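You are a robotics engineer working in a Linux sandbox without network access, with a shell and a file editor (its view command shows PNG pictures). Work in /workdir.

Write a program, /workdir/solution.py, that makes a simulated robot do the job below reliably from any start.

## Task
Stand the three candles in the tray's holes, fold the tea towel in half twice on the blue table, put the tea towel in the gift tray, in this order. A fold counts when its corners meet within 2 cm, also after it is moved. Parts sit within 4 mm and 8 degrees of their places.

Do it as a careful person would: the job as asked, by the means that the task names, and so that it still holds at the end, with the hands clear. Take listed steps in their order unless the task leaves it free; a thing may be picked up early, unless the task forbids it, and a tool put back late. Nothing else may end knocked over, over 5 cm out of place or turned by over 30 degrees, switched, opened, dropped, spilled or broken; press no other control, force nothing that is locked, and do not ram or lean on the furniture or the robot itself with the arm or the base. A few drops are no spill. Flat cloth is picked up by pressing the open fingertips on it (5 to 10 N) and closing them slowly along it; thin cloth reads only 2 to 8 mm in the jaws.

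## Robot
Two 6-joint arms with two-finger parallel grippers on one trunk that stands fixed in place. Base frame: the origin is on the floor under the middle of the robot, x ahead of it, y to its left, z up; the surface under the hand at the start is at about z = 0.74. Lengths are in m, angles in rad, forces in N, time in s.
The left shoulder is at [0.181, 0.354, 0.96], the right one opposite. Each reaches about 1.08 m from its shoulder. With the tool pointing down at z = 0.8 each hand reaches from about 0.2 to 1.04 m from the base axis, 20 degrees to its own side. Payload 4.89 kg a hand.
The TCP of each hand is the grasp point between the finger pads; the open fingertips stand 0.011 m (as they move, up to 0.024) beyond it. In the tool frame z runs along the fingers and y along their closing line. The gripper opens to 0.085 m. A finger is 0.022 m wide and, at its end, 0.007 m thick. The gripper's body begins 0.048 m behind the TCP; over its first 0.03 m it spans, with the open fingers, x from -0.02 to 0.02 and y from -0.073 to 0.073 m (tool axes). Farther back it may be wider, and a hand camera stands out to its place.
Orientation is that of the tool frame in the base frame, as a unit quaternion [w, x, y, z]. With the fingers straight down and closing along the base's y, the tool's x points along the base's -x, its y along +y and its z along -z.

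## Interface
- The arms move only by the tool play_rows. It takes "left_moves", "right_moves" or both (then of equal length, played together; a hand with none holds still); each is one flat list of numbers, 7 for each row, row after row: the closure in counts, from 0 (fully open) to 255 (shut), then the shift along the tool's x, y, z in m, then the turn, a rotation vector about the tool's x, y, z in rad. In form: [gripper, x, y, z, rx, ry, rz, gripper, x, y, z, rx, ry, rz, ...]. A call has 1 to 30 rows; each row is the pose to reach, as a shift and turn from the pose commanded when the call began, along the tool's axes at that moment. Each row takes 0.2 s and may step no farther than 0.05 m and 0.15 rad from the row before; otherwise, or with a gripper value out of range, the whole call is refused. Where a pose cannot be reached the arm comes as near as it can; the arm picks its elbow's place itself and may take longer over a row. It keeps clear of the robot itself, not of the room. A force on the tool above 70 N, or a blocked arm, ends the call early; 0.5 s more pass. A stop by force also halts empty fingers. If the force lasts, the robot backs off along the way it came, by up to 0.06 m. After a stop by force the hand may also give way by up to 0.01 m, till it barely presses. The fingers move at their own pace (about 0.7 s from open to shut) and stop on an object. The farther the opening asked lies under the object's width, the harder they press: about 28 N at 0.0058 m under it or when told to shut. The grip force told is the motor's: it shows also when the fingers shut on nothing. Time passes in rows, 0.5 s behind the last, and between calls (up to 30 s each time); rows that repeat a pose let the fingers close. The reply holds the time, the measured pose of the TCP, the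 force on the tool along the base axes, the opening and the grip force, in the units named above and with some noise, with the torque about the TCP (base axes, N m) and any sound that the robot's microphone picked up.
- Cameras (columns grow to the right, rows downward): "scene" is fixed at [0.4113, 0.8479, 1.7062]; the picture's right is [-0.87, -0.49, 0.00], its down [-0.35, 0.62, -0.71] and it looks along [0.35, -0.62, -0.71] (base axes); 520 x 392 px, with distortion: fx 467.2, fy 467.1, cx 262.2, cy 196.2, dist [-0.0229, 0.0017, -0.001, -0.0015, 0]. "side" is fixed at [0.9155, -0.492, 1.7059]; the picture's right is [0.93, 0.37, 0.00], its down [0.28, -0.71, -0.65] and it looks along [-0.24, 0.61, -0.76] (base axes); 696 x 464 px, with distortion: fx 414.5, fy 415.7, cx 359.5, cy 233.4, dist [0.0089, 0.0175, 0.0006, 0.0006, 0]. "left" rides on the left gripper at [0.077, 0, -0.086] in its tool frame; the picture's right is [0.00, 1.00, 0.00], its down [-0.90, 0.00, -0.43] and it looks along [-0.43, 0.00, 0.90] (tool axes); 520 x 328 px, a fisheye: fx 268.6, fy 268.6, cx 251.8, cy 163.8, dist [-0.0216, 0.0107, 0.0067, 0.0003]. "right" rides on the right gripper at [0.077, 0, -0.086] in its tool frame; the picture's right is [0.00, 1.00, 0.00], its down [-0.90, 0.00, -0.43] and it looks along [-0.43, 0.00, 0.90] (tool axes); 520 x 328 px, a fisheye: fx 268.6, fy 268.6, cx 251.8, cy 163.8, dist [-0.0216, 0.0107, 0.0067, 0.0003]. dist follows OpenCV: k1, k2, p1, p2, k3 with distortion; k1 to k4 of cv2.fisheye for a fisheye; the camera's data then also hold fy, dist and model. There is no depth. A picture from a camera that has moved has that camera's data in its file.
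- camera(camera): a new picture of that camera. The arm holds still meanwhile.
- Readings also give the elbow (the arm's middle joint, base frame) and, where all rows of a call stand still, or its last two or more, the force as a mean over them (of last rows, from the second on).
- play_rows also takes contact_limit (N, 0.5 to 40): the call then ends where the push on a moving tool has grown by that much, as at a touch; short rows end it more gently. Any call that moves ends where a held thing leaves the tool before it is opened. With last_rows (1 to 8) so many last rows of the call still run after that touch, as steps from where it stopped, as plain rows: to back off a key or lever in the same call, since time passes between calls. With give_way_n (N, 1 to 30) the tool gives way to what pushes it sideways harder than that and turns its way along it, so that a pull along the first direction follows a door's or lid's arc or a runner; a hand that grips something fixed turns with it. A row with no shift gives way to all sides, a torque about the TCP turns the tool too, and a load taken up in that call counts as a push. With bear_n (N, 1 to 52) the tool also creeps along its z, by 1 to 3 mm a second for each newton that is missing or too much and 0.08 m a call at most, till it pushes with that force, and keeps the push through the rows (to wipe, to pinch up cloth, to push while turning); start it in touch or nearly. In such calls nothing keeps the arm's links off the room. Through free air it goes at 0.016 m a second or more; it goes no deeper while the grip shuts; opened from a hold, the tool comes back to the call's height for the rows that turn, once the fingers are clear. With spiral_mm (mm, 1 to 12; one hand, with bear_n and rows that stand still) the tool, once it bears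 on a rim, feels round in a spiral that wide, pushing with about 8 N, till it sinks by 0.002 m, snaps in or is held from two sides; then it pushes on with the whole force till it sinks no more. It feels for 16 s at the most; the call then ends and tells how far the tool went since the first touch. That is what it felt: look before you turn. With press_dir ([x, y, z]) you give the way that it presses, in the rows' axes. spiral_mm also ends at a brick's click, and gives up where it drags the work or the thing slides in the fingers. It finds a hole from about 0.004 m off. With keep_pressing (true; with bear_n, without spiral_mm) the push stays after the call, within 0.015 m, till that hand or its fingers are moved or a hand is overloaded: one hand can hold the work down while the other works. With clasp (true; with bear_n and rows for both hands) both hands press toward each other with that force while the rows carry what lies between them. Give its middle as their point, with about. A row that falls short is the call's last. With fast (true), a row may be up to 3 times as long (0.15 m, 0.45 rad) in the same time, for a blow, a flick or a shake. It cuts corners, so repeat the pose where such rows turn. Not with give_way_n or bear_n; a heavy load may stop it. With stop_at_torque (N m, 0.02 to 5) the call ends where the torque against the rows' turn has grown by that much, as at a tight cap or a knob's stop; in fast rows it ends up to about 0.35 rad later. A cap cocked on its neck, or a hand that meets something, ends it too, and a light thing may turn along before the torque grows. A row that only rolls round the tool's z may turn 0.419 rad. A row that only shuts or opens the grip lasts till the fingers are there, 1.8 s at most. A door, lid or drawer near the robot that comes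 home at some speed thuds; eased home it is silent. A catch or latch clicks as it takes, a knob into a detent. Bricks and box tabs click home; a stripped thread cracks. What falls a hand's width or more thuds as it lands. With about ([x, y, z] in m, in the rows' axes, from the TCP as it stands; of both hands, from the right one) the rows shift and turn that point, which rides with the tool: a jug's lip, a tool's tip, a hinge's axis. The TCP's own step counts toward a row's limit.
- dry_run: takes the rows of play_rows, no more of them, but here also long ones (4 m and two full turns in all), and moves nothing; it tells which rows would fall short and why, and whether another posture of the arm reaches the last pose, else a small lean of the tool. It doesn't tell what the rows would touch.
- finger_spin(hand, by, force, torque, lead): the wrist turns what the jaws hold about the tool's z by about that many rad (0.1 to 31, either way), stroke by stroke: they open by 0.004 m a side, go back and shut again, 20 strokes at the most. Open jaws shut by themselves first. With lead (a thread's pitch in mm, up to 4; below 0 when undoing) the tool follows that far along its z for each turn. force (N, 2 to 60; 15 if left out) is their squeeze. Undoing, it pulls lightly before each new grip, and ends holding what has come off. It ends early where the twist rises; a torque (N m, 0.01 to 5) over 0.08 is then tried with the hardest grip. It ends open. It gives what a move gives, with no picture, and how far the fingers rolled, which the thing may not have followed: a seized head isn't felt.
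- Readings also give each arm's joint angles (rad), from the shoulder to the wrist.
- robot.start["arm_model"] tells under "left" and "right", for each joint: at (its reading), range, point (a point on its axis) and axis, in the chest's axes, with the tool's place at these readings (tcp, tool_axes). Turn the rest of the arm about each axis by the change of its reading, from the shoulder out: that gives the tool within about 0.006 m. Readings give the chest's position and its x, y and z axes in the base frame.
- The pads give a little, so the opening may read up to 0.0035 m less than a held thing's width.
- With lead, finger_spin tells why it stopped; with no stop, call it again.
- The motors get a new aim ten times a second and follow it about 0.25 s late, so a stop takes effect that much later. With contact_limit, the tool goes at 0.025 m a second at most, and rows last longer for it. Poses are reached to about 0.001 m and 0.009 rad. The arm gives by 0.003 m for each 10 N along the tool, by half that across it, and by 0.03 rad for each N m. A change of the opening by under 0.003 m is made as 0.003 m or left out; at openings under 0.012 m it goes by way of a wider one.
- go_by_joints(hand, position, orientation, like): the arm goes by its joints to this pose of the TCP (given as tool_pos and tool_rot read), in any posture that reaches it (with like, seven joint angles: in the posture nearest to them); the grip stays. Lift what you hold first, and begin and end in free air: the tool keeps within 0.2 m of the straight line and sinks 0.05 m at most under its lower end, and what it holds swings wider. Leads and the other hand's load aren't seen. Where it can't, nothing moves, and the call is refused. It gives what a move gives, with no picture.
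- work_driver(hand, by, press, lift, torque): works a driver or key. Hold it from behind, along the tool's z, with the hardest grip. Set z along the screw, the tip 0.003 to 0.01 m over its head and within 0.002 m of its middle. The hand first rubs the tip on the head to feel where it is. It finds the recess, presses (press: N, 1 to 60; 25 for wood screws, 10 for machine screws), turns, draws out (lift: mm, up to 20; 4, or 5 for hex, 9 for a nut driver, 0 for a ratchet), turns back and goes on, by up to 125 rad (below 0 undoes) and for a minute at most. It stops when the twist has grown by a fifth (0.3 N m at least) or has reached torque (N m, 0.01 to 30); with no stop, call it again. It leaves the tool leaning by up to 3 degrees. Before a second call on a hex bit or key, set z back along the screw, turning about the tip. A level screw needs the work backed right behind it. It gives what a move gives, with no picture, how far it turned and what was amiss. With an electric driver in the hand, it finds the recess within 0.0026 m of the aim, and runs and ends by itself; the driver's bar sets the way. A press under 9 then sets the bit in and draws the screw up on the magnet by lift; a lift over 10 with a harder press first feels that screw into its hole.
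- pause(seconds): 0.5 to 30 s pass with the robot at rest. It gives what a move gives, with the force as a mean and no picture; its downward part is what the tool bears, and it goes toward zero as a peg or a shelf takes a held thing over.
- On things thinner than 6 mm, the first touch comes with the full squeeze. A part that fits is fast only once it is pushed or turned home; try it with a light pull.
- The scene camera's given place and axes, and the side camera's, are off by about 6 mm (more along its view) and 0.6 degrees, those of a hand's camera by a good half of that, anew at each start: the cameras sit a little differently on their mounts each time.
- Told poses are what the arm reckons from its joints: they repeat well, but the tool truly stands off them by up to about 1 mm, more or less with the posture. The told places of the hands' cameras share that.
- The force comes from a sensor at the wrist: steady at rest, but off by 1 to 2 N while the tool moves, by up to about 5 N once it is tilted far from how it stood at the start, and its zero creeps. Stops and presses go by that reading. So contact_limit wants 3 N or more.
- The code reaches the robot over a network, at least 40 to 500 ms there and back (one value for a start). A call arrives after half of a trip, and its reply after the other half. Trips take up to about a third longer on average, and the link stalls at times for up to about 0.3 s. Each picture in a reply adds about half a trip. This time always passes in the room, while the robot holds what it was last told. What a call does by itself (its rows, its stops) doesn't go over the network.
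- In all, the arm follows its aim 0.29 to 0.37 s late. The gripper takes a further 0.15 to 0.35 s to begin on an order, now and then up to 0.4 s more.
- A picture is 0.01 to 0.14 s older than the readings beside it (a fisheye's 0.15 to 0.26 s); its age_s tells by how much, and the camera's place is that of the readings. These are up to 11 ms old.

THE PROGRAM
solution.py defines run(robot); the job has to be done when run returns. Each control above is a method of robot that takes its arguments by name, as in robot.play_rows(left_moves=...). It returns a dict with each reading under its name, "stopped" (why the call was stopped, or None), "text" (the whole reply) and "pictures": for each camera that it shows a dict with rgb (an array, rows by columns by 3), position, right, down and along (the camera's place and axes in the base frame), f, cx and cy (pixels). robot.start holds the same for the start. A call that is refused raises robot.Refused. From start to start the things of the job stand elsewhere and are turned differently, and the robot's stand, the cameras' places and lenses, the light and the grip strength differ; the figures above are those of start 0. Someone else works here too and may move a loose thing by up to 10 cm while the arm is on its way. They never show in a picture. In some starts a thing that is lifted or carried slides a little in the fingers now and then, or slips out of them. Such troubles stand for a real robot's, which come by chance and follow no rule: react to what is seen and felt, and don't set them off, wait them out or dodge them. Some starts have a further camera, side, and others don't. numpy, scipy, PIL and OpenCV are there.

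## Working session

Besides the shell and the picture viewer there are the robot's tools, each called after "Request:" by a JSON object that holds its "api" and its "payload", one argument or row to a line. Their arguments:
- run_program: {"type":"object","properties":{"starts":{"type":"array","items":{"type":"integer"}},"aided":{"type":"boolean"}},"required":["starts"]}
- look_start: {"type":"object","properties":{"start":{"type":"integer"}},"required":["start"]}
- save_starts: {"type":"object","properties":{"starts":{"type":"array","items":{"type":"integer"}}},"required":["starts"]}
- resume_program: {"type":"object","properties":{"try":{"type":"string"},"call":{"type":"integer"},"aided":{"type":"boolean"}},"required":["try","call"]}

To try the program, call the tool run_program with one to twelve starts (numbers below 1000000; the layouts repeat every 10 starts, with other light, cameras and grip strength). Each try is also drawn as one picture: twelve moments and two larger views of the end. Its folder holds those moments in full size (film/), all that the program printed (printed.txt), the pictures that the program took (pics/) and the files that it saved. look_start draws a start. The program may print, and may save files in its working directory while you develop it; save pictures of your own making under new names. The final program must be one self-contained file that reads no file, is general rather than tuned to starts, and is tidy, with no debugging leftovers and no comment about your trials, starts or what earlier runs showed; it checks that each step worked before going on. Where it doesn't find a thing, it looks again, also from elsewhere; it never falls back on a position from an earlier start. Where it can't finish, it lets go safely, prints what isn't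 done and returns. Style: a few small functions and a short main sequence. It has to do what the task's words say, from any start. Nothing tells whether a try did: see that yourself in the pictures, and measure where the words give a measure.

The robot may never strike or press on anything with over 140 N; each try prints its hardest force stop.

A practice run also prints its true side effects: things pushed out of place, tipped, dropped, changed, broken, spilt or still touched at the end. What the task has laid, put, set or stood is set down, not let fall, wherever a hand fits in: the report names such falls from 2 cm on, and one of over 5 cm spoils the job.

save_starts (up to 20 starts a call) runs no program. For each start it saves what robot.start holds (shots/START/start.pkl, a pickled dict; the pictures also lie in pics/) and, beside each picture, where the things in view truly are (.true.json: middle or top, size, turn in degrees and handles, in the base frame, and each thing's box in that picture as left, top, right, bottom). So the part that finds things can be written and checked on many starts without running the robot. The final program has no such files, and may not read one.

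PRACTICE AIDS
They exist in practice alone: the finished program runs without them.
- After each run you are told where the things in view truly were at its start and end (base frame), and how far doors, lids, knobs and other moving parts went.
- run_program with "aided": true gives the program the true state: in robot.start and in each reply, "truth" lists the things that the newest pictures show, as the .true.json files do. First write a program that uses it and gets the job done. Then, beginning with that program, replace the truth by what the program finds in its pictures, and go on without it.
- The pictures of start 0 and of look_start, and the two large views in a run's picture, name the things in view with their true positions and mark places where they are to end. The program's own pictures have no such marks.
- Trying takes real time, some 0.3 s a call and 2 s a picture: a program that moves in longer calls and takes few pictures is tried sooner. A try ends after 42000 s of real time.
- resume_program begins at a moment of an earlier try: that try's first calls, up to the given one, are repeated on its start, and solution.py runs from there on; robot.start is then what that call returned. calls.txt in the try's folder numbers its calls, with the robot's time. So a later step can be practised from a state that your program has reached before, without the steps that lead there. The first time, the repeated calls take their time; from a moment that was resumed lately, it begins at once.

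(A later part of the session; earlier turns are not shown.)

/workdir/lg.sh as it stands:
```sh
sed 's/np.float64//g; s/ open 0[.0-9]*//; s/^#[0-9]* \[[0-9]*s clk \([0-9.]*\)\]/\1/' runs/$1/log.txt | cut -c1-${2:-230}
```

```bash
cd /workdir; for k in 142 149 143 145 150; do echo "=== $k"; sed -n '/CANDLES/,$p' runs/035_start$k/log.txt | grep -v "pinched\|lifted\|laid \|slid l\|slid r\|placed\|spread \|trail " | sed 's/ l:\[.*\] w=\([0-9.]*\) F.* r:.* w=\([0-9.]*\) F.*/ \1 \2/; s/\[[0-9]*s clk/[/' | cut -c1-230; done
```

```text
=== 142
#73 [ 135.9] CANDLES True
#76 [ 139.1] == s0: [[977, 80, 741], [869, -35, 741], [717, -25, 741], [857, 107, 764]] open 0.23 top 0.818 pairs [125, 144, 152, 158, 194, 280]
#76 [ 139.1] share 0.24 corners [] straight []
#76 [ 139.1] chosen l0:0.48/38
#87 [ 169.9] == s1: [[795, 491, 741], [721, 53, 741], [763, -60, 743], [723, 335, 741]] open 0.43 top 0.77 pairs [121, 172, 282, 397, 444, 552]
#87 [ 169.9] share 0.42 corners [0.98, 0.97, 0.78, 0.73] straight []
#87 [ 169.9] chosen l0:0.97/2 r2:0.98/0
#94 [ 194.6] taut 0.537 True 0.0024 0.0027
#100 [ 207.4] == s2: [[957, 496, 741], [718, 101, 741], [942, -95, 742], [669, 300, 741]] open 0.59 top 0.762 pairs [205, 298, 348, 462, 480, 591]
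#100 [ 207.4] share 0.60 corners [0.96, 0.82, 0.77] straight []
#100 [ 207.4] chosen EL3:0.96/3 r2:0.54/19
#107 [ 230.6] taut 0.423 True 0.0027 0.0036
#113 [ 243.7] == s3: [[648, 260, 741], [739, -157, 755], [929, -187, 748], [924, 293, 741]] open 0.75 top 0.764 pairs [192, 278, 427, 480, 487, 528]
#113 [ 243.7] share 0.77 corners [0.82, 0.79] straight []
#113 [ 243.7] chosen EL0:0.82/3 R1:0.54/28
#120 [ 268.0] taut 0.395 True 0.0027 0.0020
#126 [ 281.0] == s4: [[926, 287, 741], [930, -161, 780], [664, -158, 741], [639, 259, 741]] open 0.8 top 0.78 pairs [269, 288, 418, 450, 512, 516]
#126 [ 281.0] share 0.82 corners [0.98, 0.88] straight []
#126 [ 281.0] chosen EL3:0.98/1 R2:0.56/17
#133 [ 304.5] taut 0.374 True 0.0027 0.0027
#139 [ 318.0] == s5: [[649, 249, 741], [671, -238, 741], [912, -233, 747], [906, 246, 743]] open 0.84 top 0.755 pairs [241, 257, 479, 487, 538, 549]
#139 [ 318.0] share 0.83 corners [0.97, 0.79, 0.73] straight []
#139 [ 318.0] chosen EL0:0.97/1 R1:0.73/19
#146 [ 341.4] taut 0.449 True 0.0027 0.0027
#152 [ 355.1] == s6: [[919, 301, 743], [919, -183, 743], [662, -196, 746], [648, 297, 741]] open 0.86 top 0.758 pairs [257, 271, 484, 493, 551, 560]
#152 [ 355.1] share 0.87 corners [0.98, 0.97, 0.94, 0.88] straight [2, -180]
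#152 [ 355.1] !FOLD skew 0.002 anchor left
#155 [ 359.2] == over [([3, -4], 0.92), ([0, -4], 0.77)] span 0.491 table 106: [[243, 273, 2], [-241, 260, 2], [-247, 2, 5], [246, 2, 0]] open 0.86 top 0.758 pairs [257, 271, 484, 493, 551, 560]
#163 [ 378.0] nipped 35N 36N 0.0015 0.0015
#166 [ 381.9] == hang: [[242, -59, 15], [-246, -67, 24], [-245, -86, 374], [240, -86, 371]] open 0.13 top 1.115 pairs [351, 357, 485, 488, 597, 606]
#169 [ 387.4] == tail [([5, 8], 1.01), ([1, 14], 0.8)] span 0.488 bed 0: [[240, -2, 0], [-246, 0, 0], [-245, 87, 72], [239, 92, 69]] open 0.62 top 0.813 pairs [113, 117, 484, 486, 498, 499]
#175 [ 397.8] == strip: [[240, -6, 0], [-247, 0, 0], [-242, 3, 7], [243, 11, 2]] open 0.52 top 0.758 pairs [9, 16, 482, 485, 487, 490]
#175 [ 397.8] STRIP depths [178, 179, 183, 183, 183, 182] length 0.494 corners [0.99, 0.98, 0.94, 0.89]
#183 [ 419.2] == over [([4, 0], 0.65), ([6, 0], 0.91)] span 0.177 table 73: [[99, 488, 0], [85, -5, 0], [82, 2, 7], [76, 489, 2]] open 0.52 top 0.759 pairs [10, 23, 486, 487, 492, 494]
#192 [ 439.6] nipped 34N 36N 0.0024 0.0024
#195 [ 444.0] == hang: [[98, -80, 27], [80, -88, 521], [76, -82, 508], [57, -62, 17]] open 0.05 top 1.262 pairs [15, 46, 482, 492, 494, 505]
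#198 [ 450.6] == tail [([59, -8], 1.07), ([63, -12], 1.15)] span 0.197 bed 0: [[95, 58, 0], [80, 100, 79], [75, 104, 66], [58, 52, 0]] open 0.29 top 0.82 pairs [14, 37, 83, 86, 91, 95]
#201 [ 456.8] == hang: [[95, -106, 28], [80, -86, 521], [76, -81, 508], [56, -92, 17]] open 0.04 top 1.262 pairs [14, 43, 481, 492, 494, 505]
#204 [ 463.3] == tail [([45, -9], 0.64), ([48, -12], 0.67)] span 0.198 bed 0: [[96, 62, 0], [82, 100, 80], [77, 105, 67], [58, 57, 0]] open 0.28 top 0.821 pairs [15, 38, 82, 85, 90, 94]
#210 [ 474.3] == s7: [[793, 92, 741], [792, 77, 743], [810, 76, 749], [787, 53, 742]] open 0.28 top 0.76 pairs [15, 19, 25, 25, 33, 39]
#210 [ 474.3] share 0.29 corners [] straight []
=== 149
#84 [ 166.2] CANDLES True
#87 [ 169.5] == s0: [[891, 159, 741], [775, 43, 741], [642, 102, 741], [650, 223, 741]] open 0.27 top 0.818 pairs [121, 145, 164, 219, 249, 255]
#87 [ 169.5] share 0.26 corners [0.85] straight []
#87 [ 169.5] chosen l3:0.85/3
#98 [ 205.0] == s1: [[806, 301, 741], [792, 108, 748], [675, 280, 741], [726, 553, 744]] open 0.47 top 0.783 pairs [133, 194, 208, 264, 278, 450]
#98 [ 205.0] share 0.47 corners [] straight []
#98 [ 205.0] chosen l3:0.40/49 r1:0.51/2
#105 [ 226.4] taut 0.454 True 0.0027 0.0027
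#111 [ 240.6] == s2: [[696, 312, 741], [962, -66, 745], [682, 88, 741], [930, 447, 741]] open 0.54 top 0.776 pairs [224, 270, 320, 436, 462, 514]
#111 [ 240.6] share 0.57 corners [0.97, 0.96] straight []
#111 [ 240.6] chosen El3:0.52/38 R2:0.96/1
#118 [ 264.7] taut 0.403 True 0.0041 0.0024
#124 [ 278.3] == s3: [[688, 353, 744], [653, -36, 741], [896, -69, 745], [904, 369, 741]] open 0.73 top 0.776 pairs [217, 245, 391, 438, 470, 476]
#124 [ 278.3] share 0.74 corners [0.88, 0.82] straight []
#124 [ 278.3] chosen EL0:0.55/1 R1:0.88/2
#131 [ 298.2] taut 0.367 True 0.0027 0.0127
#134 [ 307.9] SHORT 0.012  r:[ 0.948 -0.053  0.83   1.563  0.114 -0.184] w=0.0397 F=[ 0.6 28.7 -0.7]
#137 [ 311.8] == s4: [[675, 112, 742], [836, -92, 746], [718, -46, 741], [746, 313, 741]] open 0.33 top 0.786 pairs [127, 164, 213, 260, 360, 415]
#137 [ 311.8] share 0.34 corners [0.94, 0.93, 0.71] straight []
#137 [ 311.8] chosen l1:0.94/4
#149 [ 353.1] == s5: [[671, 216, 741], [725, 613, 742], [628, 325, 767], [801, 156, 741]] open 0.56 top 0.784 pairs [120, 143, 243, 305, 401, 463]
#149 [ 353.1] share 0.57 corners [] straight []
#149 [ 353.1] chosen l1:0.50/5 r0:0.38/119
#156 [ 374.1] taut 0.444 True 0.0105 0.0024
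#162 [ 386.4] == s6: [[750, -8, 741], [910, 436, 742], [816, 182, 744], [866, -96, 744]] open 0.45 top 0.776 pairs [146, 201, 271, 282, 472, 534]
#162 [ 386.4] share 0.47 corners [0.89, 0.74] straight []
#162 [ 386.4] chosen EL1:0.74/3 R0:0.89/2
#169 [ 406.9] taut 0.466 True 0.0035 0.0027
#175 [ 419.8] == s7: [[917, -97, 744], [940, 381, 741], [787, 442, 741], [655, -36, 742]] open 0.76 top 0.772 pairs [165, 269, 479, 496, 505, 554]
#175 [ 419.8] share 0.78 corners [0.98, 0.98, 0.71] straight [-15]
#175 [ 419.8] !FOLD skew 0.002 anchor left
#183 [ 436.2] == over [([3, 5], 0.83), ([8, -2], 0.86)] span 0.484 table 68: [[-257, 278, 0], [234, 202, 3], [234, -2, 0], [-246, 2, 2]] open 0.8 top 0.758 pairs [204, 276, 480, 497, 520, 565]
#191 [ 454.9] nipped 19N 20N 0.0019 0.0019
#194 [ 458.7] == hang: [[-242, -28, 23], [239, -60, 19], [235, -84, 370], [-242, -86, 374]] open 0.15 top 1.115 pairs [352, 356, 477, 482, 593, 598]
#197 [ 464.3] == tail [([5, 13], 1.01), ([-8, 10], 0.98)] span 0.497 bed 0: [[-244, -1, 0], [248, 0, 5], [245, 88, 68], [-232, 90, 71]] open 0.61 top 0.812 pairs [108, 116, 477, 492, 493, 501]
#203 [ 475.0] == strip: [[-242, -24, 0], [249, 0, 6], [237, 11, 4], [-241, 2, 2]] open 0.54 top 0.758 pairs [16, 26, 478, 481, 490, 492]
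#203 [ 475.0] STRIP depths [192, 193, 193, 193, 188, 183] length 0.497 corners [0.99, 0.97, 0.97]
#206 [ 478.1] == s8: [[674, -95, 741], [701, 396, 747], [712, 384, 745], [700, -94, 743]] open 0.54 top 0.758 pairs [16, 26, 478, 481, 490, 492]
#206 [ 478.1] share 0.55 corners [0.96, 0.91, 0.88] straight [178]
=== 143
#69 [ 136.7] CANDLES True
#72 [ 139.8] == s0: [[851, 257, 741], [782, 121, 741], [623, 76, 741], [681, 262, 751]] open 0.27 top 0.819 pairs [153, 165, 170, 174, 195, 291]
#72 [ 139.8] share 0.25 corners [] straight []
#72 [ 139.8] chosen l0:0.58/9
#83 [ 175.4] == s1: [[736, 638, 741], [751, 397, 741], [764, 214, 744], [655, 415, 741]] open 0.32 top 0.795 pairs [98, 183, 229, 237, 241, 425]
#83 [ 175.4] share 0.32 corners [0.95] straight []
#83 [ 175.4] chosen l0:0.60/16 r2:0.95/4
#90 [ 201.8] taut 0.466 True 0.0040 0.0023
#96 [ 217.4] == s2: [[941, 488, 741], [679, 143, 742], [920, -94, 755], [690, 298, 744]] open 0.55 top 0.774 pairs [155, 315, 338, 433, 455, 583]
#96 [ 217.4] share 0.56 corners [0.96, 0.9, 0.74, 0.72] straight []
#96 [ 217.4] chosen EL3:0.90/4 R2:0.74/4
#103 [ 242.2] taut 0.481 True 0.0032 0.0029
#109 [ 257.6] == s3: [[663, 440, 741], [659, -51, 741], [965, -50, 757], [940, 433, 743]] open 0.88 top 0.759 pairs [277, 306, 484, 491, 560, 576]
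#109 [ 257.6] share 0.88 corners [0.97, 0.95, 0.9, 0.77] straight [-1, 179]
#109 [ 257.6] !FOLD skew 0.007 anchor left
#112 [ 261.7] == over [([-2, -2], 0.78), ([0, -2], 0.79)] span 0.496 table 119: [[249, 1, 0], [-242, 4, 0], [-237, 310, 16], [246, 278, 2]] open 0.88 top 0.759 pairs [277, 306, 484, 491, 560, 576]
#120 [ 280.2] nipped 29N 29N 0.0016 0.0016
#123 [ 283.9] == hang: [[247, -87, 374], [-235, -82, 370], [-238, -73, 17], [250, -39, 21]] open 0.14 top 1.115 pairs [353, 356, 482, 489, 599, 602]
#126 [ 289.6] == tail [([-3, 10], 0.88), ([2, 9], 0.93)] span 0.494 bed 0: [[244, 90, 71], [-239, 94, 67], [-240, 0, 0], [246, -1, 6]] open 0.61 top 0.812 pairs [112, 115, 483, 486, 498, 498]
#132 [ 300.3] == strip: [[250, 13, 1], [-230, 1, 3], [-240, 0, 0], [247, -8, 5]] open 0.52 top 0.759 pairs [10, 22, 477, 480, 487, 490]
#132 [ 300.3] STRIP depths [178, 181, 183, 189, 187, 186] length 0.498 corners [1.0, 0.99, 0.95, 0.74]
#135 [ 303.2] == s4: [[712, 420, 742], [698, -60, 744], [697, -70, 741], [691, 417, 746]] open 0.52 top 0.759 pairs [10, 22, 477, 480, 487, 490]
#135 [ 303.2] share 0.53 corners [0.96, 0.93, 0.92] straight [179]
#135 [ 303.2] chosen EL3:0.93/4 r2:0.52/3
#142 [ 326.6] taut 0.434 True 0.0049 0.0032
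#148 [ 340.9] == s5: [[979, 398, 741], [964, -29, 768], [934, -80, 773], [916, 396, 748]] open 0.43 top 0.781 pairs [59, 63, 428, 428, 477, 481]
#148 [ 340.9] share 0.43 corners [0.81, 0.76] straight []
#148 [ 340.9] chosen l3:0.81/106
#159 [ 372.6] == s6: [[846, 548, 750], [706, 174, 757], [725, 139, 741], [822, 528, 781]] open 0.42 top 0.781 pairs [43, 44, 373, 399, 403, 427]
#159 [ 372.6] share 0.41 corners [0.73] straight []
#159 [ 372.6] chosen l3:0.43/133 r2:0.73/4
#166 [ 392.4] taut 0.399 True 0.0036 0.0032
#172 [ 406.2] == s7: [[980, 376, 744], [950, -53, 744], [945, -62, 741], [975, 295, 745]] open 0.36 top 0.784 pairs [11, 81, 349, 358, 430, 439]
#172 [ 406.2] share 0.37 corners [0.81] straight []
#172 [ 406.2] chosen l2:0.81/151
#183 [ 445.1] == s8: [[737, 178, 741], [639, 506, 744], [595, 545, 741], [827, 163, 741]] open 0.36 top 0.79 pairs [59, 91, 342, 391, 394, 447]
#183 [ 445.1] share 0.37 corners [] straight []
=== 145
#60 [ 127.8] CANDLES True
#63 [ 131.3] == s0: [[943, 120, 741], [861, -1, 741], [704, -30, 741], [783, 123, 758]] open 0.23 top 0.82 pairs [146, 147, 160, 161, 173, 282]
#63 [ 131.3] share 0.23 corners [] straight []
#63 [ 131.3] chosen l3:0.55/46
#74 [ 168.9] == s1: [[607, 279, 752], [773, 89, 741], [661, 129, 750], [730, 468, 764]] open 0.38 top 0.793 pairs [119, 159, 226, 253, 346, 382]
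#74 [ 168.9] share 0.39 corners [] straight []
#74 [ 168.9] chosen l3:0.54/46 r1:0.42/35
#81 [ 190.8] taut 0.410 True 0.0059 0.0031
#87 [ 205.3] == s2: [[732, 215, 741], [950, -184, 741], [714, 5, 744], [987, 300, 755]] open 0.52 top 0.791 pairs [211, 269, 302, 402, 455, 486]
#87 [ 205.3] share 0.55 corners [0.99, 0.97, 0.86] straight []
#87 [ 205.3] chosen El3:0.50/11 R2:0.97/2
#94 [ 231.4] taut 0.356 True 0.0059 0.0028
#100 [ 245.7] == s3: [[700, 241, 742], [672, -80, 748], [914, -100, 746], [979, 287, 741]] open 0.65 top 0.783 pairs [243, 283, 322, 392, 403, 479]
#100 [ 245.7] share 0.67 corners [0.93, 0.88] straight []
#100 [ 245.7] chosen EL0:0.53/33 R1:0.88/2
#107 [ 270.7] taut 0.326 True 0.0043 0.0031
#113 [ 285.6] == s4: [[920, 199, 746], [917, -128, 743], [700, -168, 743], [683, 203, 749]] open 0.64 top 0.777 pairs [221, 237, 327, 371, 405, 428]
#113 [ 285.6] share 0.65 corners [0.98] straight []
#113 [ 285.6] chosen EL3:0.46/52 R2:0.98/2
#120 [ 311.2] taut 0.297 True 0.0025 0.0031
#126 [ 326.9] == s5: [[678, 250, 741], [683, -126, 744], [836, -229, 741], [715, 82, 745]] open 0.39 top 0.795 pairs [172, 184, 210, 334, 376, 504]
#126 [ 326.9] share 0.40 corners [0.99, 0.89] straight []
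#126 [ 326.9] chosen l1:0.99/2
#137 [ 366.4] == s6: [[740, 94, 743], [727, 495, 741], [604, 267, 745], [754, -30, 741]] open 0.45 top 0.789 pairs [125, 220, 259, 333, 401, 526]
#137 [ 366.4] share 0.46 corners [0.8] straight []
#137 [ 366.4] chosen l1:0.45/13 r3:0.80/2
#144 [ 392.4] taut 0.479 True 0.0028 0.0031
#150 [ 405.1] == s7: [[725, -8, 741], [950, 311, 747], [678, 223, 747], [946, -166, 741]] open 0.55 top 0.766 pairs [236, 272, 286, 390, 472, 477]
#150 [ 405.1] share 0.58 corners [0.98, 0.93] straight []
#150 [ 405.1] chosen EL2:0.98/3 r3:0.49/3
#157 [ 429.4] taut 0.402 True 0.0028 0.0031
#163 [ 443.3] == s8: [[724, -246, 741], [660, 221, 759], [922, 275, 746], [949, -152, 742]] open 0.81 top 0.773 pairs [244, 268, 428, 472, 472, 557]
#163 [ 443.3] share 0.80 corners [0.95] straight []
=== 150
#82 [ 158.7] CANDLES True
#85 [ 162.3] == s0: [[1019, 278, 741], [942, 158, 741], [789, 153, 741], [863, 262, 792]] open 0.23 top 0.822 pairs [140, 141, 143, 153, 165, 262]
#85 [ 162.3] share 0.23 corners [] straight []
#85 [ 162.3] chosen l0:0.44/9
#96 [ 199.6] == s1: [[821, 610, 741], [809, 188, 760], [781, 198, 744], [815, 427, 741]] open 0.35 top 0.774 pairs [34, 183, 232, 240, 414, 423]
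#96 [ 199.6] share 0.34 corners [0.8] straight []
#96 [ 199.6] chosen l0:0.43/49 r2:0.80/93
#103 [ 224.8] taut 0.578 False 0.0000 0.0044
#109 [ 237.5] == s2: [[603, 31, 654], [975, -9, 741], [877, -23, 741], [624, 86, 620]] open 0.31 top 0.78 pairs [68, 99, 293, 301, 383, 384]
#109 [ 237.5] share 0.26 corners [] straight []
#109 [ 237.5] chosen l1:0.50/53
#120 [ 276.6] == s3: [[674, 247, 745], [795, 619, 743], [867, 496, 744], [692, 230, 741]] open 0.34 top 0.775 pairs [25, 143, 315, 318, 391, 402]
#120 [ 276.6] share 0.33 corners [] straight []
#120 [ 276.6] chosen l1:0.59/77 r3:0.53/24
#127 [ 298.1] taut 0.390 True 0.0063 0.0036
#133 [ 311.8] == s4: [[942, 1, 755], [931, 466, 741], [928, 393, 741], [949, 23, 741]] open 0.36 top 0.776 pairs [27, 73, 371, 392, 443, 465]
#133 [ 311.8] share 0.36 corners [0.83, 0.78] straight []
#133 [ 311.8] chosen l1:0.83/10
#144 [ 351.0] == s5: [[683, 222, 741], [821, 624, 741], [882, 522, 753], [773, 222, 741]] open 0.41 top 0.766 pairs [90, 119, 319, 360, 405, 425]
#144 [ 351.0] share 0.41 corners [0.92] straight []
#144 [ 351.0] chosen l1:0.54/68 r0:0.92/3
#151 [ 376.6] taut 0.403 True 0.0088 0.0021
#157 [ 391.4] == s6: [[988, 23, 741], [928, 450, 741], [796, 468, 746], [713, 69, 753]] open 0.62 top 0.775 pairs [133, 279, 408, 431, 438, 485]
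#157 [ 391.4] share 0.63 corners [0.74] straight []
#157 [ 391.4] chosen EL2:0.74/4 R3:0.45/61
#164 [ 416.1] taut 0.329 True 0.0057 0.0021
#170 [ 431.3] == s7: [[740, -96, 741], [723, 391, 741], [972, 363, 743], [971, -67, 753]] open 0.76 top 0.773 pairs [233, 251, 430, 487, 514, 521]
#170 [ 431.3] share 0.74 corners [1.0, 0.9, 0.72] straight []
#170 [ 431.3] chosen EL1:1.00/4 R0:0.72/24
#177 [ 455.7] taut 0.434 True 0.0036 0.0027
#183 [ 471.8] == s8: [[984, -52, 742], [948, 428, 743], [716, 453, 741], [709, -27, 753]] open 0.86 top 0.758 pairs [233, 276, 480, 481, 514, 572]
#183 [ 471.8] share 0.86 corners [0.97, 0.94] straight []
```

```bash
cd /workdir; for k in 144; do echo "=== $k"; cat runs/035_start$k/log.txt | cut -c1-250 | head -70; done; for k in 141 151; do echo == $k; tail -n 12 runs/035_start$k/log.txt | cut -c1-400; done
```

```text
=== 144
#5 [29s clk 9.6] holes [(array([ 1.0579, -0.4411]), np.float32(0.6900649)), (array([ 1.058 , -0.3676]), np.float32(0.7329622)), (array([ 1.0584, -0.2943]), np.float32(0.5471582))]
#10 [62s clk 23.1] grasp [0.7687 0.1806 0.799  0.7031 0.45   0.    ] r:[0.769 0.181 0.799 0.697 0.453 0.001] w=0.0439 F=[-0.4  0.6  1.6]
#11 [86s clk 30.1] carried to [ 1.0579 -0.4411] top 0.802 r:[ 1.056 -0.442  0.858 -0.018  0.458  0.   ] w=0.0447 F=[-0.2  2.2 -0.5]
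#13 [107s clk 35.7] PUT BACK
#14 [114s clk 38.0] lowered stopped in row 1 (right hand): the force r:[0.772 0.182 0.822 0.697 0.457 0.006] w=0.0445 F=[-0.7  0.9  1.9]
#20 [141s clk 48.6] holes [(array([ 1.1667, -0.6465]), np.float32(0.57618755)), (array([ 1.1663, -0.5728]), np.float32(0.6270211)), (array([ 1.1666, -0.4994]), np.float32(0.4583269))]
#23 [157s clk 54.0] candles [array([0.8267, 0.373 ]), array([0.9204, 0.365 ]), array([0.7724, 0.1998])]
#29 [193s clk 69.4] holes [(array([ 1.166, -0.646]), np.float32(0.59655505)), (array([ 1.1657, -0.5728]), np.float32(0.6287906)), (array([ 1.1662, -0.4994]), np.float32(0.47611198))]
#32 [207s clk 74.3] candles [array([0.7715, 0.1986]), array([0.8267, 0.3722]), array([0.9201, 0.3639])]
#38 [237s clk 89.1] holes [(array([ 1.1662, -0.6463]), np.float32(0.59966886)), (array([ 1.1661, -0.5729]), np.float32(0.61397964)), (array([ 1.1661, -0.4996]), np.float32(0.42446867))]
#41 [250s clk 93.7] candles [array([0.826 , 0.3721]), array([0.7705, 0.199 ]), array([0.9191, 0.3642])]
#47 [284s clk 109.4] holes [(array([ 1.1663, -0.6467]), np.float32(0.589475)), (array([ 1.1661, -0.5731]), np.float32(0.6096932)), (array([ 1.1664, -0.4997]), np.float32(0.47341952))]
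#50 [299s clk 114.3] candles [array([0.772, 0.199]), array([0.8268, 0.3727]), array([0.9205, 0.3641])]
#56 [333s clk 130.2] holes [(array([ 1.1662, -0.6463]), np.float32(0.5646958)), (array([ 1.1658, -0.5728]), np.float32(0.6012066)), (array([ 1.1662, -0.4995]), np.float32(0.4798034))]
#59 [345s clk 134.7] candles [array([0.8269, 0.373 ]), array([0.9203, 0.3647]), array([0.7724, 0.1994])]
#65 [379s clk 150.1] holes [(array([ 1.1661, -0.6462]), np.float32(0.55557185)), (array([ 1.166 , -0.5729]), np.float32(0.5967557)), (array([ 1.1663, -0.4993]), np.float32(0.48582652))]
#68 [397s clk 155.0] candles [array([0.7717, 0.1981]), array([0.8269, 0.3721]), array([0.9207, 0.3642])]
#74 [432s clk 170.0] holes [(array([ 1.1664, -0.6462]), np.float32(0.5904796)), (array([ 1.1662, -0.5727]), np.float32(0.60132575)), (array([ 1.1663, -0.4992]), np.float32(0.4719123))]
#77 [448s clk 175.4] candles [array([0.8259, 0.3718]), array([0.7708, 0.199 ]), array([0.9189, 0.3638])]
#83 [482s clk 189.7] holes [(array([ 1.1662, -0.6465]), np.float32(0.5731809)), (array([ 1.1661, -0.573 ]), np.float32(0.61195034)), (array([ 1.1662, -0.4995]), np.float32(0.45259085))]
#86 [497s clk 194.7] candles [array([0.7724, 0.199 ]), array([0.8264, 0.3723]), array([0.9207, 0.3638])]
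#92 [529s clk 208.2] holes [(array([ 1.166, -0.646]), np.float32(0.5873255)), (array([ 1.1659, -0.5727]), np.float32(0.6269658)), (array([ 1.166 , -0.4992]), np.float32(0.45245528))]
#95 [545s clk 212.9] candles [array([0.8264, 0.3733]), array([0.9201, 0.3651]), array([0.7724, 0.1998])]
#101 [579s clk 227.6] holes [(array([ 1.1661, -0.6464]), np.float32(0.5938979)), (array([ 1.166 , -0.5729]), np.float32(0.61555034)), (array([ 1.1661, -0.4997]), np.float32(0.46850896))]
#104 [593s clk 231.7] candles [array([0.7712, 0.199 ]), array([0.826 , 0.3726]), array([0.9202, 0.3645])]
#110 [632s clk 247.8] holes [(array([ 1.1655, -0.6463]), np.float32(0.582901)), (array([ 1.1655, -0.5731]), np.float32(0.59913206)), (array([ 1.1656, -0.4996]), np.float32(0.44948196))]
#113 [649s clk 253.3] candles [array([0.8261, 0.3722]), array([0.7709, 0.1993]), array([0.9192, 0.3641])]
#119 [685s clk 267.5] holes [(array([ 1.1659, -0.6467]), np.float32(0.5754798)), (array([ 1.1658, -0.5733]), np.float32(0.58512765)), (array([ 1.166 , -0.4997]), np.float32(0.46051538))]
#122 [701s clk 271.6] candles [array([0.8265, 0.3726]), array([0.7724, 0.1991]), array([0.9204, 0.3647])]
#128 [742s clk 287.7] holes [(array([ 1.1665, -0.6463]), np.float32(0.58979255)), (array([ 1.1662, -0.5729]), np.float32(0.6092734)), (array([ 1.1663, -0.4993]), np.float32(0.46681714))]
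#131 [759s clk 292.2] candles [array([0.8268, 0.3729]), array([0.9201, 0.3649]), array([0.7719, 0.1997])]
#137 [800s clk 307.1] holes [(array([ 1.1662, -0.6463]), np.float32(0.5863702)), (array([ 1.1659, -0.5727]), np.float32(0.5963406)), (array([ 1.1661, -0.4993]), np.float32(0.4621519))]
#140 [818s clk 311.4] candles [array([0.7715, 0.1983]), array([0.8269, 0.3723]), array([0.9204, 0.3642])]
#146 [858s clk 327.6] holes [(array([ 1.1661, -0.6462]), np.float32(0.59048325)), (array([ 1.1661, -0.5727]), np.float32(0.6089737)), (array([ 1.1659, -0.4993]), np.float32(0.4578617))]
#149 [874s clk 332.3] candles [array([0.8259, 0.3722]), array([0.7709, 0.1991]), array([0.9192, 0.3642])]
#153 [896s clk 342.1] CANDLES False
#156 [915s clk 346.4] == s0: [[1045, 140, 741], [991, 3, 741], [846, -46, 741], [916, 82, 798]] open 0.22 top 0.822 pairs [123, 147, 152, 153, 157, 272]
#156 [915s clk 346.4] share 0.23 corners [] straight []
#156 [916s clk 346.4] chosen l0:0.52/15
#160 [1092s clk 364.7] pinched 0.06 l:[ 1.011  0.115  0.769 -0.997  0.558 -0.003] w=0.0031 F=[-2.  -0.5  6.9]
#160 [1093s clk 364.7] trail left [0.57 0.2 ] 83 room 0.035 reach 0.103 apart 1.00 edge False
#161 [1176s clk 370.7] lifted l:[ 0.779 -0.121  1.354 -0.134  0.736 -0.405] w=0.0031 F=[ 0.4  0.9 -2.4]
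#162 [1260s clk 376.9] laid l:[ 0.88   0.534  0.769 -0.126  0.01  -0.005] w=0.0036 F=[-1.2 -2.5  6. ]
#167 [1341s clk 387.0] == s1: [[867, 574, 741], [919, 118, 741], [828, 113, 741], [769, 316, 741]] open 0.31 top 0.817 pairs [91, 211, 248, 276, 459, 463]
#167 [1341s clk 387.0] share 0.34 corners [] straight []
#167 [1341s clk 387.0] chosen l0:0.48/33 r2:0.53/55
#172 [1569s clk 407.1] pinched 0.06 l:[ 0.881  0.539  0.766 -0.516  0.006 -0.009] w=0.0075 F=[-2.4 -4.7 10.1] r:[0.851 0.115 0.768 0.215 0.207 0.018] w=0.0081 F=[-0.1  6.7  9.2]
#173 [1657s clk 412.9] lifted l:[ 0.801  0.198  1.137 -0.002 -0.     0.008] w=0.0036 F=[-0.8 -0.6  0.4] r:[ 0.8   -0.206  1.145 -0.004 -0.002 -0.014] w=0.0068 F=[ 0.4  0.5 -0.5]
#174 [1682s clk 414.6] taut 0.419 True l:[ 0.801  0.206  1.136 -0.002 -0.     0.008] w=0.0036 F=[-1.2 -2.6  0.6] r:[ 0.799 -0.213  1.144 -0.004 -0.002 -0.01 ] w=0.0068 F=[ 0.4  1.8 -0.1]
#174 [1683s clk 414.6] spread [0.03 0.34] 0 room 0.028 reach 0.055 apart 0.21 edge True
#175 [1764s clk 420.6] laid l:[ 1.013  0.204  0.771  0.007  0.287 -0.066] w=0.0036 F=[-1.8 -0.2  1.7] r:[ 1.013 -0.216  0.772 -0.003  0.291  0.061] w=0.0068 F=[-0.7  1.5  3.6]
#180 [1827s clk 429.8] == s2: [[1040, 262, 741], [1033, -231, 741], [993, -242, 749], [761, 89, 741]] open 0.54 top 0.771 pairs [42, 328, 404, 420, 493, 506]
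#180 [1827s clk 429.8] share 0.56 corners [0.76] straight []
#180 [1827s clk 429.8] chosen EL3:0.76/2 r1:0.47/39
#185 [1979s clk 450.6] pinched 0.06 l:[ 0.808  0.096  0.766 -0.976  0.005  0.003] w=0.0036 F=[-0.3 -0.8  9.7] r:[ 1.023 -0.231  0.769  0.308  0.302 -0.004] w=0.0075 F=[-1.2  2.3  9.4]
#186 [2045s clk 455.4] lifted l:[ 0.821  0.185  1.139 -1.574 -0.004 -0.007] w=0.0036 F=[-0.8 -1.2 -0.2] r:[ 0.822 -0.195  1.141 -0.002 -0.002 -0.   ] w=0.0065 F=[ 0.5 -0.1 -0.2]
#187 [2067s clk 457.2] taut 0.395 True l:[ 0.821  0.192  1.138 -1.571 -0.003 -0.008] w=0.0036 F=[-0.7 -2.5 -0.3] r:[ 0.822 -0.203  1.141 -0.002 -0.002  0.002] w=0.0065 F=[ 0.1  1.9 -0.5]
#187 [2067s clk 457.2] spread [0.03 0.36] 0 room 0.023 reach 0.033 apart 0.19 edge True
#188 [2167s clk 463.4] laid l:[ 1.031  0.192  0.771 -1.571  0.088  0.383] w=0.0031 F=[-1.1 -1.3 -0.7] r:[ 1.029 -0.201  0.771  0.001  0.381  0.089] w=0.0065 F=[-1.8  1.5  3.9]
#193 [2244s clk 471.7] == s3: [[788, 148, 742], [1047, -201, 754], [995, -211, 744], [1007, 227, 742]] open 0.47 top 0.775 pairs [54, 233, 414, 430, 435, 438]
#193 [2244s clk 471.7] share 0.51 corners [0.77] straight []
== 141
#147 [2906s clk 398.7] lifted l:[ 0.707 -0.263  1.142 -1.174  0.465  0.178] w=0.0116 F=[ 0.3 -1.  -0.2] r:[ 0.858 -0.621  1.14  -1.181  0.054  0.077] w=0.0024 F=[ 0.2  0.3 -0.2]
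#148 [2928s clk 400.9] taut 0.418 True l:[ 0.698 -0.24   1.141 -1.174  0.465  0.178] w=0.0116 F=[ 1.  -3.1 -0.4] r:[ 0.854 -0.638  1.14  -1.178  0.057  0.074] w=0.0024 F=[-1.2  2.  -0.4]
#148 [2929s clk 400.9] spread [0.37 0.38] 67 room 0.013 reach 0.002 apart 0.01 edge False
#149 [2990s clk 406.6] laid l:[ 0.9   -0.165  0.772 -1.178  0.459  0.292] w=0.0116 F=[-0.2 -1.7  0.9] r:[ 1.059 -0.55   0.772 -1.176  0.227  0.389] w=0.0024 F=[-1.7 -0.8  3.4]
#154 [3047s clk 415.0] == s8: [[869, -159, 743], [1042, -592, 774], [839, -684, 741], [736, -213, 741]] open 0.71 top 0.774 pairs [144, 225, 467, 482, 488, 526]
#154 [3047s clk 415.0] share 0.71 corners [0.94, 0.82, 0.72] straight [61]
#154 [3047s clk 415.0] !FOLD skew 0.002 anchor right
#158 [3144s clk 431.6] slid l:[ 0.793 -0.139  0.766 -2.358  0.005  0.102] w=0.0000 F=[1.5 0.4 4.7] r:[ 0.472 -0.46   0.765  0.78   0.003 -0.003] w=0.0000 F=[ 2.  -0.7  6.2]
#162 [3160s clk 434.3] == over [([7, 1], 0.65), ([9, 1], 0.78)] span 0.478 table 54: [[252, 176, 2], [-210, 238, 33], [-243, 1, 0], [230, 32, 0]] open 0.71 top 0.774 pairs [145, 241, 468, 475, 487, 526]
#166 [3208s clk 442.6] slid l:[ 0.764 -0.111  0.766 -2.356  0.002  0.004] w=0.0000 F=[ 1.5 -0.7  3. ] r:[ 0.443 -0.433  0.765  0.781  0.002 -0.001] w=0.0000 F=[ 1.2 -0.6  2.6]
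#169 [3226s clk 447.8] SHORT 0.085  l:[ 0.698 -0.044  0.836 -2.353  0.002  0.629] w=0.0853 F=[ 0.  -0.8  0.3]
#169 [3226s clk 447.8] SHORT 0.103  r:[ 0.372 -0.361  0.855  0.785 -0.002 -0.567] w=0.0853 F=[-1.  -1.2 -1. ]
== 151
#83 [1250s clk 190.6] lifted l:[ 0.709 -0.256  1.145  0.402  0.171 -0.46 ] w=0.0042 F=[0.2 0.6 0.6] r:[ 0.862 -0.625  1.14  -1.182  0.09   0.111] w=0.0023 F=[ 0.6 -0.2 -0.6]
#84 [1276s clk 192.4] taut 0.418 True l:[ 0.703 -0.241  1.145  0.4    0.171 -0.464] w=0.0042 F=[ 0.4 -0.8  0.4] r:[ 0.861 -0.637  1.14  -1.182  0.088  0.11 ] w=0.0027 F=[-0.1  1.3  0.3]
#84 [1276s clk 192.4] spread [0.37 0.38] 67 room 0.013 reach 0.002 apart 0.01 edge False
#85 [1355s clk 198.1] laid l:[ 0.903 -0.161  0.772  0.393  0.299 -0.458] w=0.0042 F=[-0.9 -0.6  2.9] r:[ 1.062 -0.546  0.772 -1.172  0.223  0.397] w=0.0027 F=[0.2 0.3 3. ]
#90 [1411s clk 206.3] == s3: [[660, -211, 742], [840, -671, 741], [1045, -586, 748], [919, -155, 764]] open 0.81 top 0.765 pairs [222, 266, 449, 494, 523, 537]
#90 [1411s clk 206.3] share 0.81 corners [0.97, 0.93] straight [66]
#90 [1411s clk 206.3] !FOLD skew 0.002 anchor right
#94 [1533s clk 222.9] slid l:[ 0.795 -0.137  0.767 -2.357 -0.001  0.096] w=0.0000 F=[-0.8  0.9  2.2] r:[ 0.474 -0.461  0.765  0.789 -0.003 -0.001] w=0.0000 F=[ 1.5 -0.5  3.3]
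#98 [1552s clk 225.3] == over [([7, -2], 0.89), ([-3, 0], 0.89)] span 0.490 table 49: [[244, -1, 2], [-245, 1, 0], [-236, 249, 2], [225, 269, 17]] open 0.85 top 0.763 pairs [248, 271, 462, 489, 541, 541]
#102 [1605s clk 233.8] slid l:[ 0.766 -0.109  0.766 -2.356 -0.     0.004] w=0.0000 F=[ 0.3 -1.3  3. ] r:[ 0.445 -0.43   0.766  0.784 -0.002 -0.004] w=0.0000 F=[ 0.6 -1.   2.8]
#105 [1626s clk 239.8] SHORT 0.084  l:[ 0.7   -0.043  0.835 -2.354 -0.     0.63 ] w=0.0851 F=[-0.2  1.   1.5]
#105 [1626s clk 239.8] SHORT 0.100  r:[ 0.374 -0.36   0.851  0.78   0.006 -0.577] w=0.0851 F=[ 2.2 -3.1  1.7]
```

View /workdir/runs/035_start144/film.png

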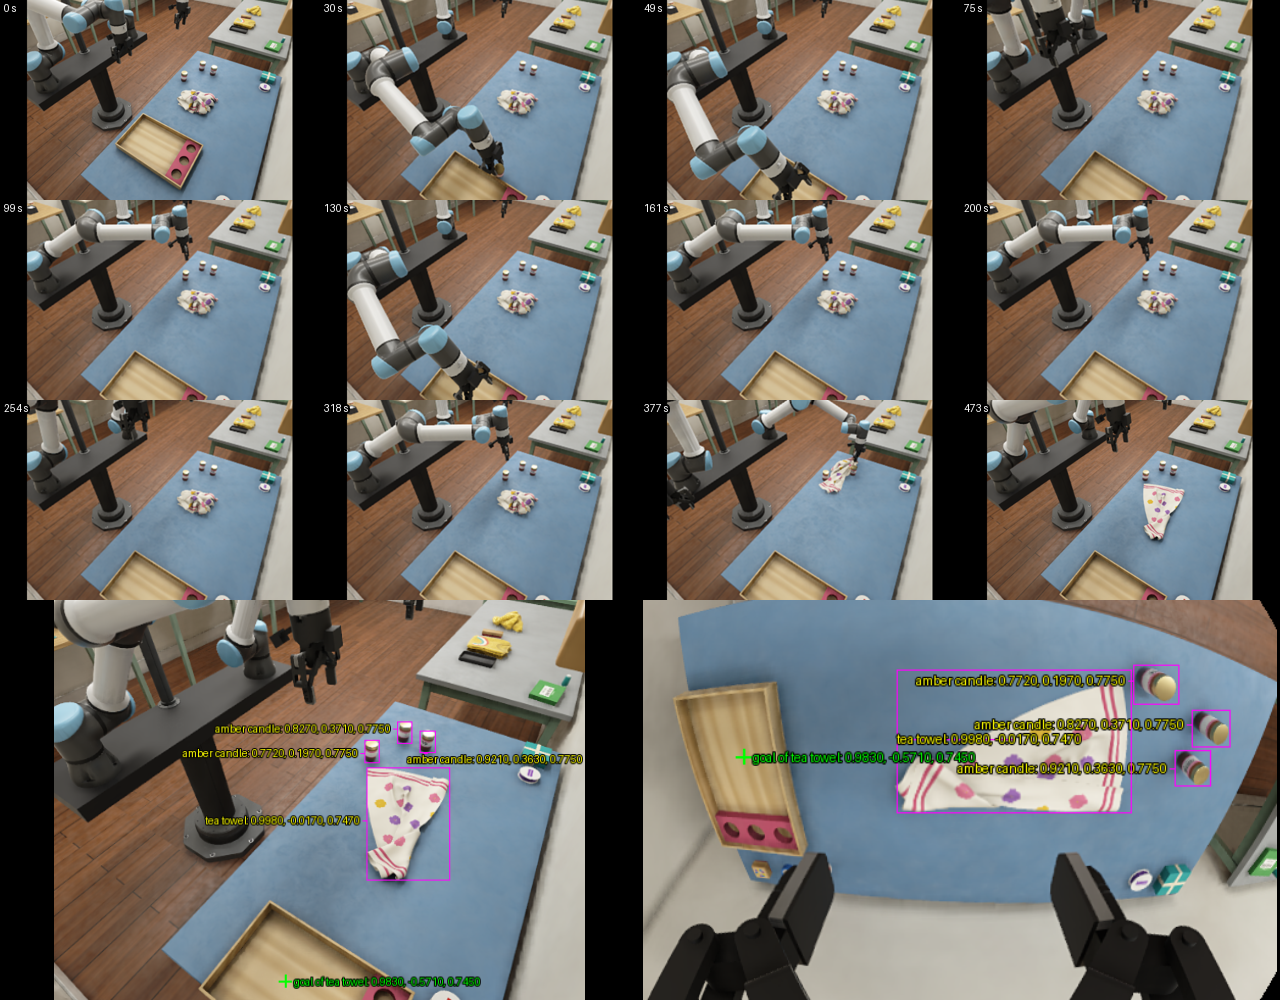

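```bash
cd /workdir; ls runs/035_start140 runs/035_start140/film; tail -n 8 runs/035_start140/calls.txt | cut -c1-300; head -20 runs/035_start144/calls.txt | cut -c1-200; grep -h "placed" runs/035_start*/log.txt | cut -c1-220; ls sim
```

```text
runs/035_start140:
calls.txt
film
film.png
log.txt
pics
printed.txt
scene.pkl
solution.py
views.pkl

runs/035_start140/film:
00_0s.png
01_23s.png
02_49s.png
03_75s.png
04_102s.png
05_130s.png
06_167s.png
07_214s.png
08_264s.png
09_333s.png
10_419s.png
11_514s.png
215 503.6 s play_rows
216 503.7 s camera
217 503.9 s camera
218 506.0 s play_rows
219 507.9 s play_rows
220 509.1 s play_rows
221 514.0 s play_rows
222 514.1 s camera
1 3.5 s play_rows
2 4.0 s camera
3 5.0 s camera
4 9.6 s play_rows
5 10.2 s camera
6 15.2 s play_rows
7 15.6 s camera
8 18.5 s play_rows
9 21.3 s play_rows
10 23.1 s play_rows
11 30.1 s play_rows
12 30.6 s camera
13 35.7 s play_rows
14 38.0 s play_rows
15 39.6 s play_rows
16 41.1 s play_rows
17 44.9 s play_rows
18 45.4 s camera
19 48.6 s play_rows
20 49.1 s camera
#189 [3366s clk 445.0] placed l:[ 0.767  0.428  0.772 -1.554 -0.005  0.896] w=0.0014 F=[1.3 1.7 1.3] r:[ 0.774 -0.027  0.772  1.587  0.01  -0.896] w=0.0022 F=[0.8 0.4 0.4]
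#218 [3711s clk 506.0] placed l:[ 0.839  0.19   0.777 -1.525  0.301  0.904] w=0.0025 F=[0.7 2.8 0.6] r:[ 0.847  0.051  0.784  1.61   0.306 -0.906] w=0.0029 F=[ 0.3  1.  -0.3]
#170 [2808s clk 390.1] placed l:[ 0.7    0.284  0.772 -1.571  0.     0.898] w=0.0015 F=[ 0.3 -1.   0.5] r:[ 0.701 -0.169  0.772  1.569  0.001 -0.895] w=0.0015 F=[-1.9 -2.   1.4]
#205 [3413s clk 466.0] placed l:[ 0.801  0.073  0.777 -1.573  0.297  0.898] w=0.0024 F=[-0.4 -0.9  0.6] r:[ 0.802 -0.066  0.78   1.563  0.31  -0.902] w=0.0024 F=[-2.  -2.4  1.7]
#127 [1945s clk 292.2] placed l:[ 0.709  0.402  0.772 -1.607  0.009  0.891] w=0.0016 F=[ 1.2  1.  -0.8] r:[ 0.69  -0.05   0.772  1.525 -0.003 -0.896] w=0.0016 F=[-0.4  1.4  0.3]
#192 [3649s clk 480.0] placed l:[ 0.713  0.256  0.771 -1.625  0.005  0.898] w=0.0015 F=[ 1.  -1.5 -1.9] r:[ 0.684 -0.197  0.773  1.517 -0.006 -0.896] w=0.0015 F=[2.6 3.1 1.3]
#220 [4042s clk 537.5] placed l:[ 0.79   0.106  0.778 -1.569  0.304  0.903] w=0.0028 F=[ 1.7 -0.4 -1.7] r:[ 0.791 -0.034  0.777  1.569  0.3   -0.9  ] w=0.0025 F=[3.3 3.1 1.1]
#147 [2477s clk 343.6] placed l:[ 0.733  0.23   0.77  -1.512 -0.005  0.894] w=0.0016 F=[-0.4 -0.6  1.1] r:[ 0.761 -0.223  0.772  1.64  -0.01  -0.897] w=0.0016 F=[-0.1  0.1 -1.4]
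#212 [3684s clk 499.3] placed l:[ 0.741  0.23   0.772 -1.523  0.004  0.892] w=0.0016 F=[-0.2 -0.3  2. ] r:[ 0.762 -0.224  0.772  1.617 -0.002 -0.894] w=0.0016 F=[-0.8 -0.1 -1.1]
#241 [4081s clk 560.4] placed l:[ 0.848  0.07   0.778 -1.588  0.3    0.899] w=0.0024 F=[1.4 0.3 0.5] r:[ 0.845 -0.069  0.777  1.558  0.295 -0.899] w=0.0024 F=[-0.3  0.4 -1.6]
#143 [2297s clk 335.9] placed l:[ 0.756  0.389  0.772 -1.591 -0.     0.895] w=0.0017 F=[0.1 0.8 1.7] r:[ 0.748 -0.066  0.772  1.559 -0.009 -0.897] w=0.0019 F=[ 0.2 -1.6  1.1]
#187 [2976s clk 425.8] placed l:[ 0.752  0.38   0.773 -1.588 -0.004  0.891] w=0.0017 F=[0.5 0.9 1.8] r:[ 0.744 -0.074  0.772  1.55   0.004 -0.892] w=0.0017 F=[-0.1 -1.6  1. ]
#216 [3410s clk 487.8] placed l:[ 0.838  0.146  0.778 -1.51   0.296  0.899] w=0.0024 F=[0.4 0.6 2.2] r:[ 0.847  0.007  0.78   1.63   0.307 -0.895] w=0.0024 F=[-1.1 -0.4  0.7]
#198 [3272s clk 467.2] placed l:[ 0.703  0.376  0.773 -1.585  0.002  0.898] w=0.0019 F=[2.  1.5 3.7] r:[ 0.696 -0.079  0.772  1.556 -0.002 -0.898] w=0.0019 F=[-1.6  2.1  0.1]
MUJOCO_LOG.TXT
a.txt
b.txt
c.txt
run.sh
s0.py
s1.py
s2.py
s3.py
s4.py
s5.py
s6.py
s7.py
sim.py
```

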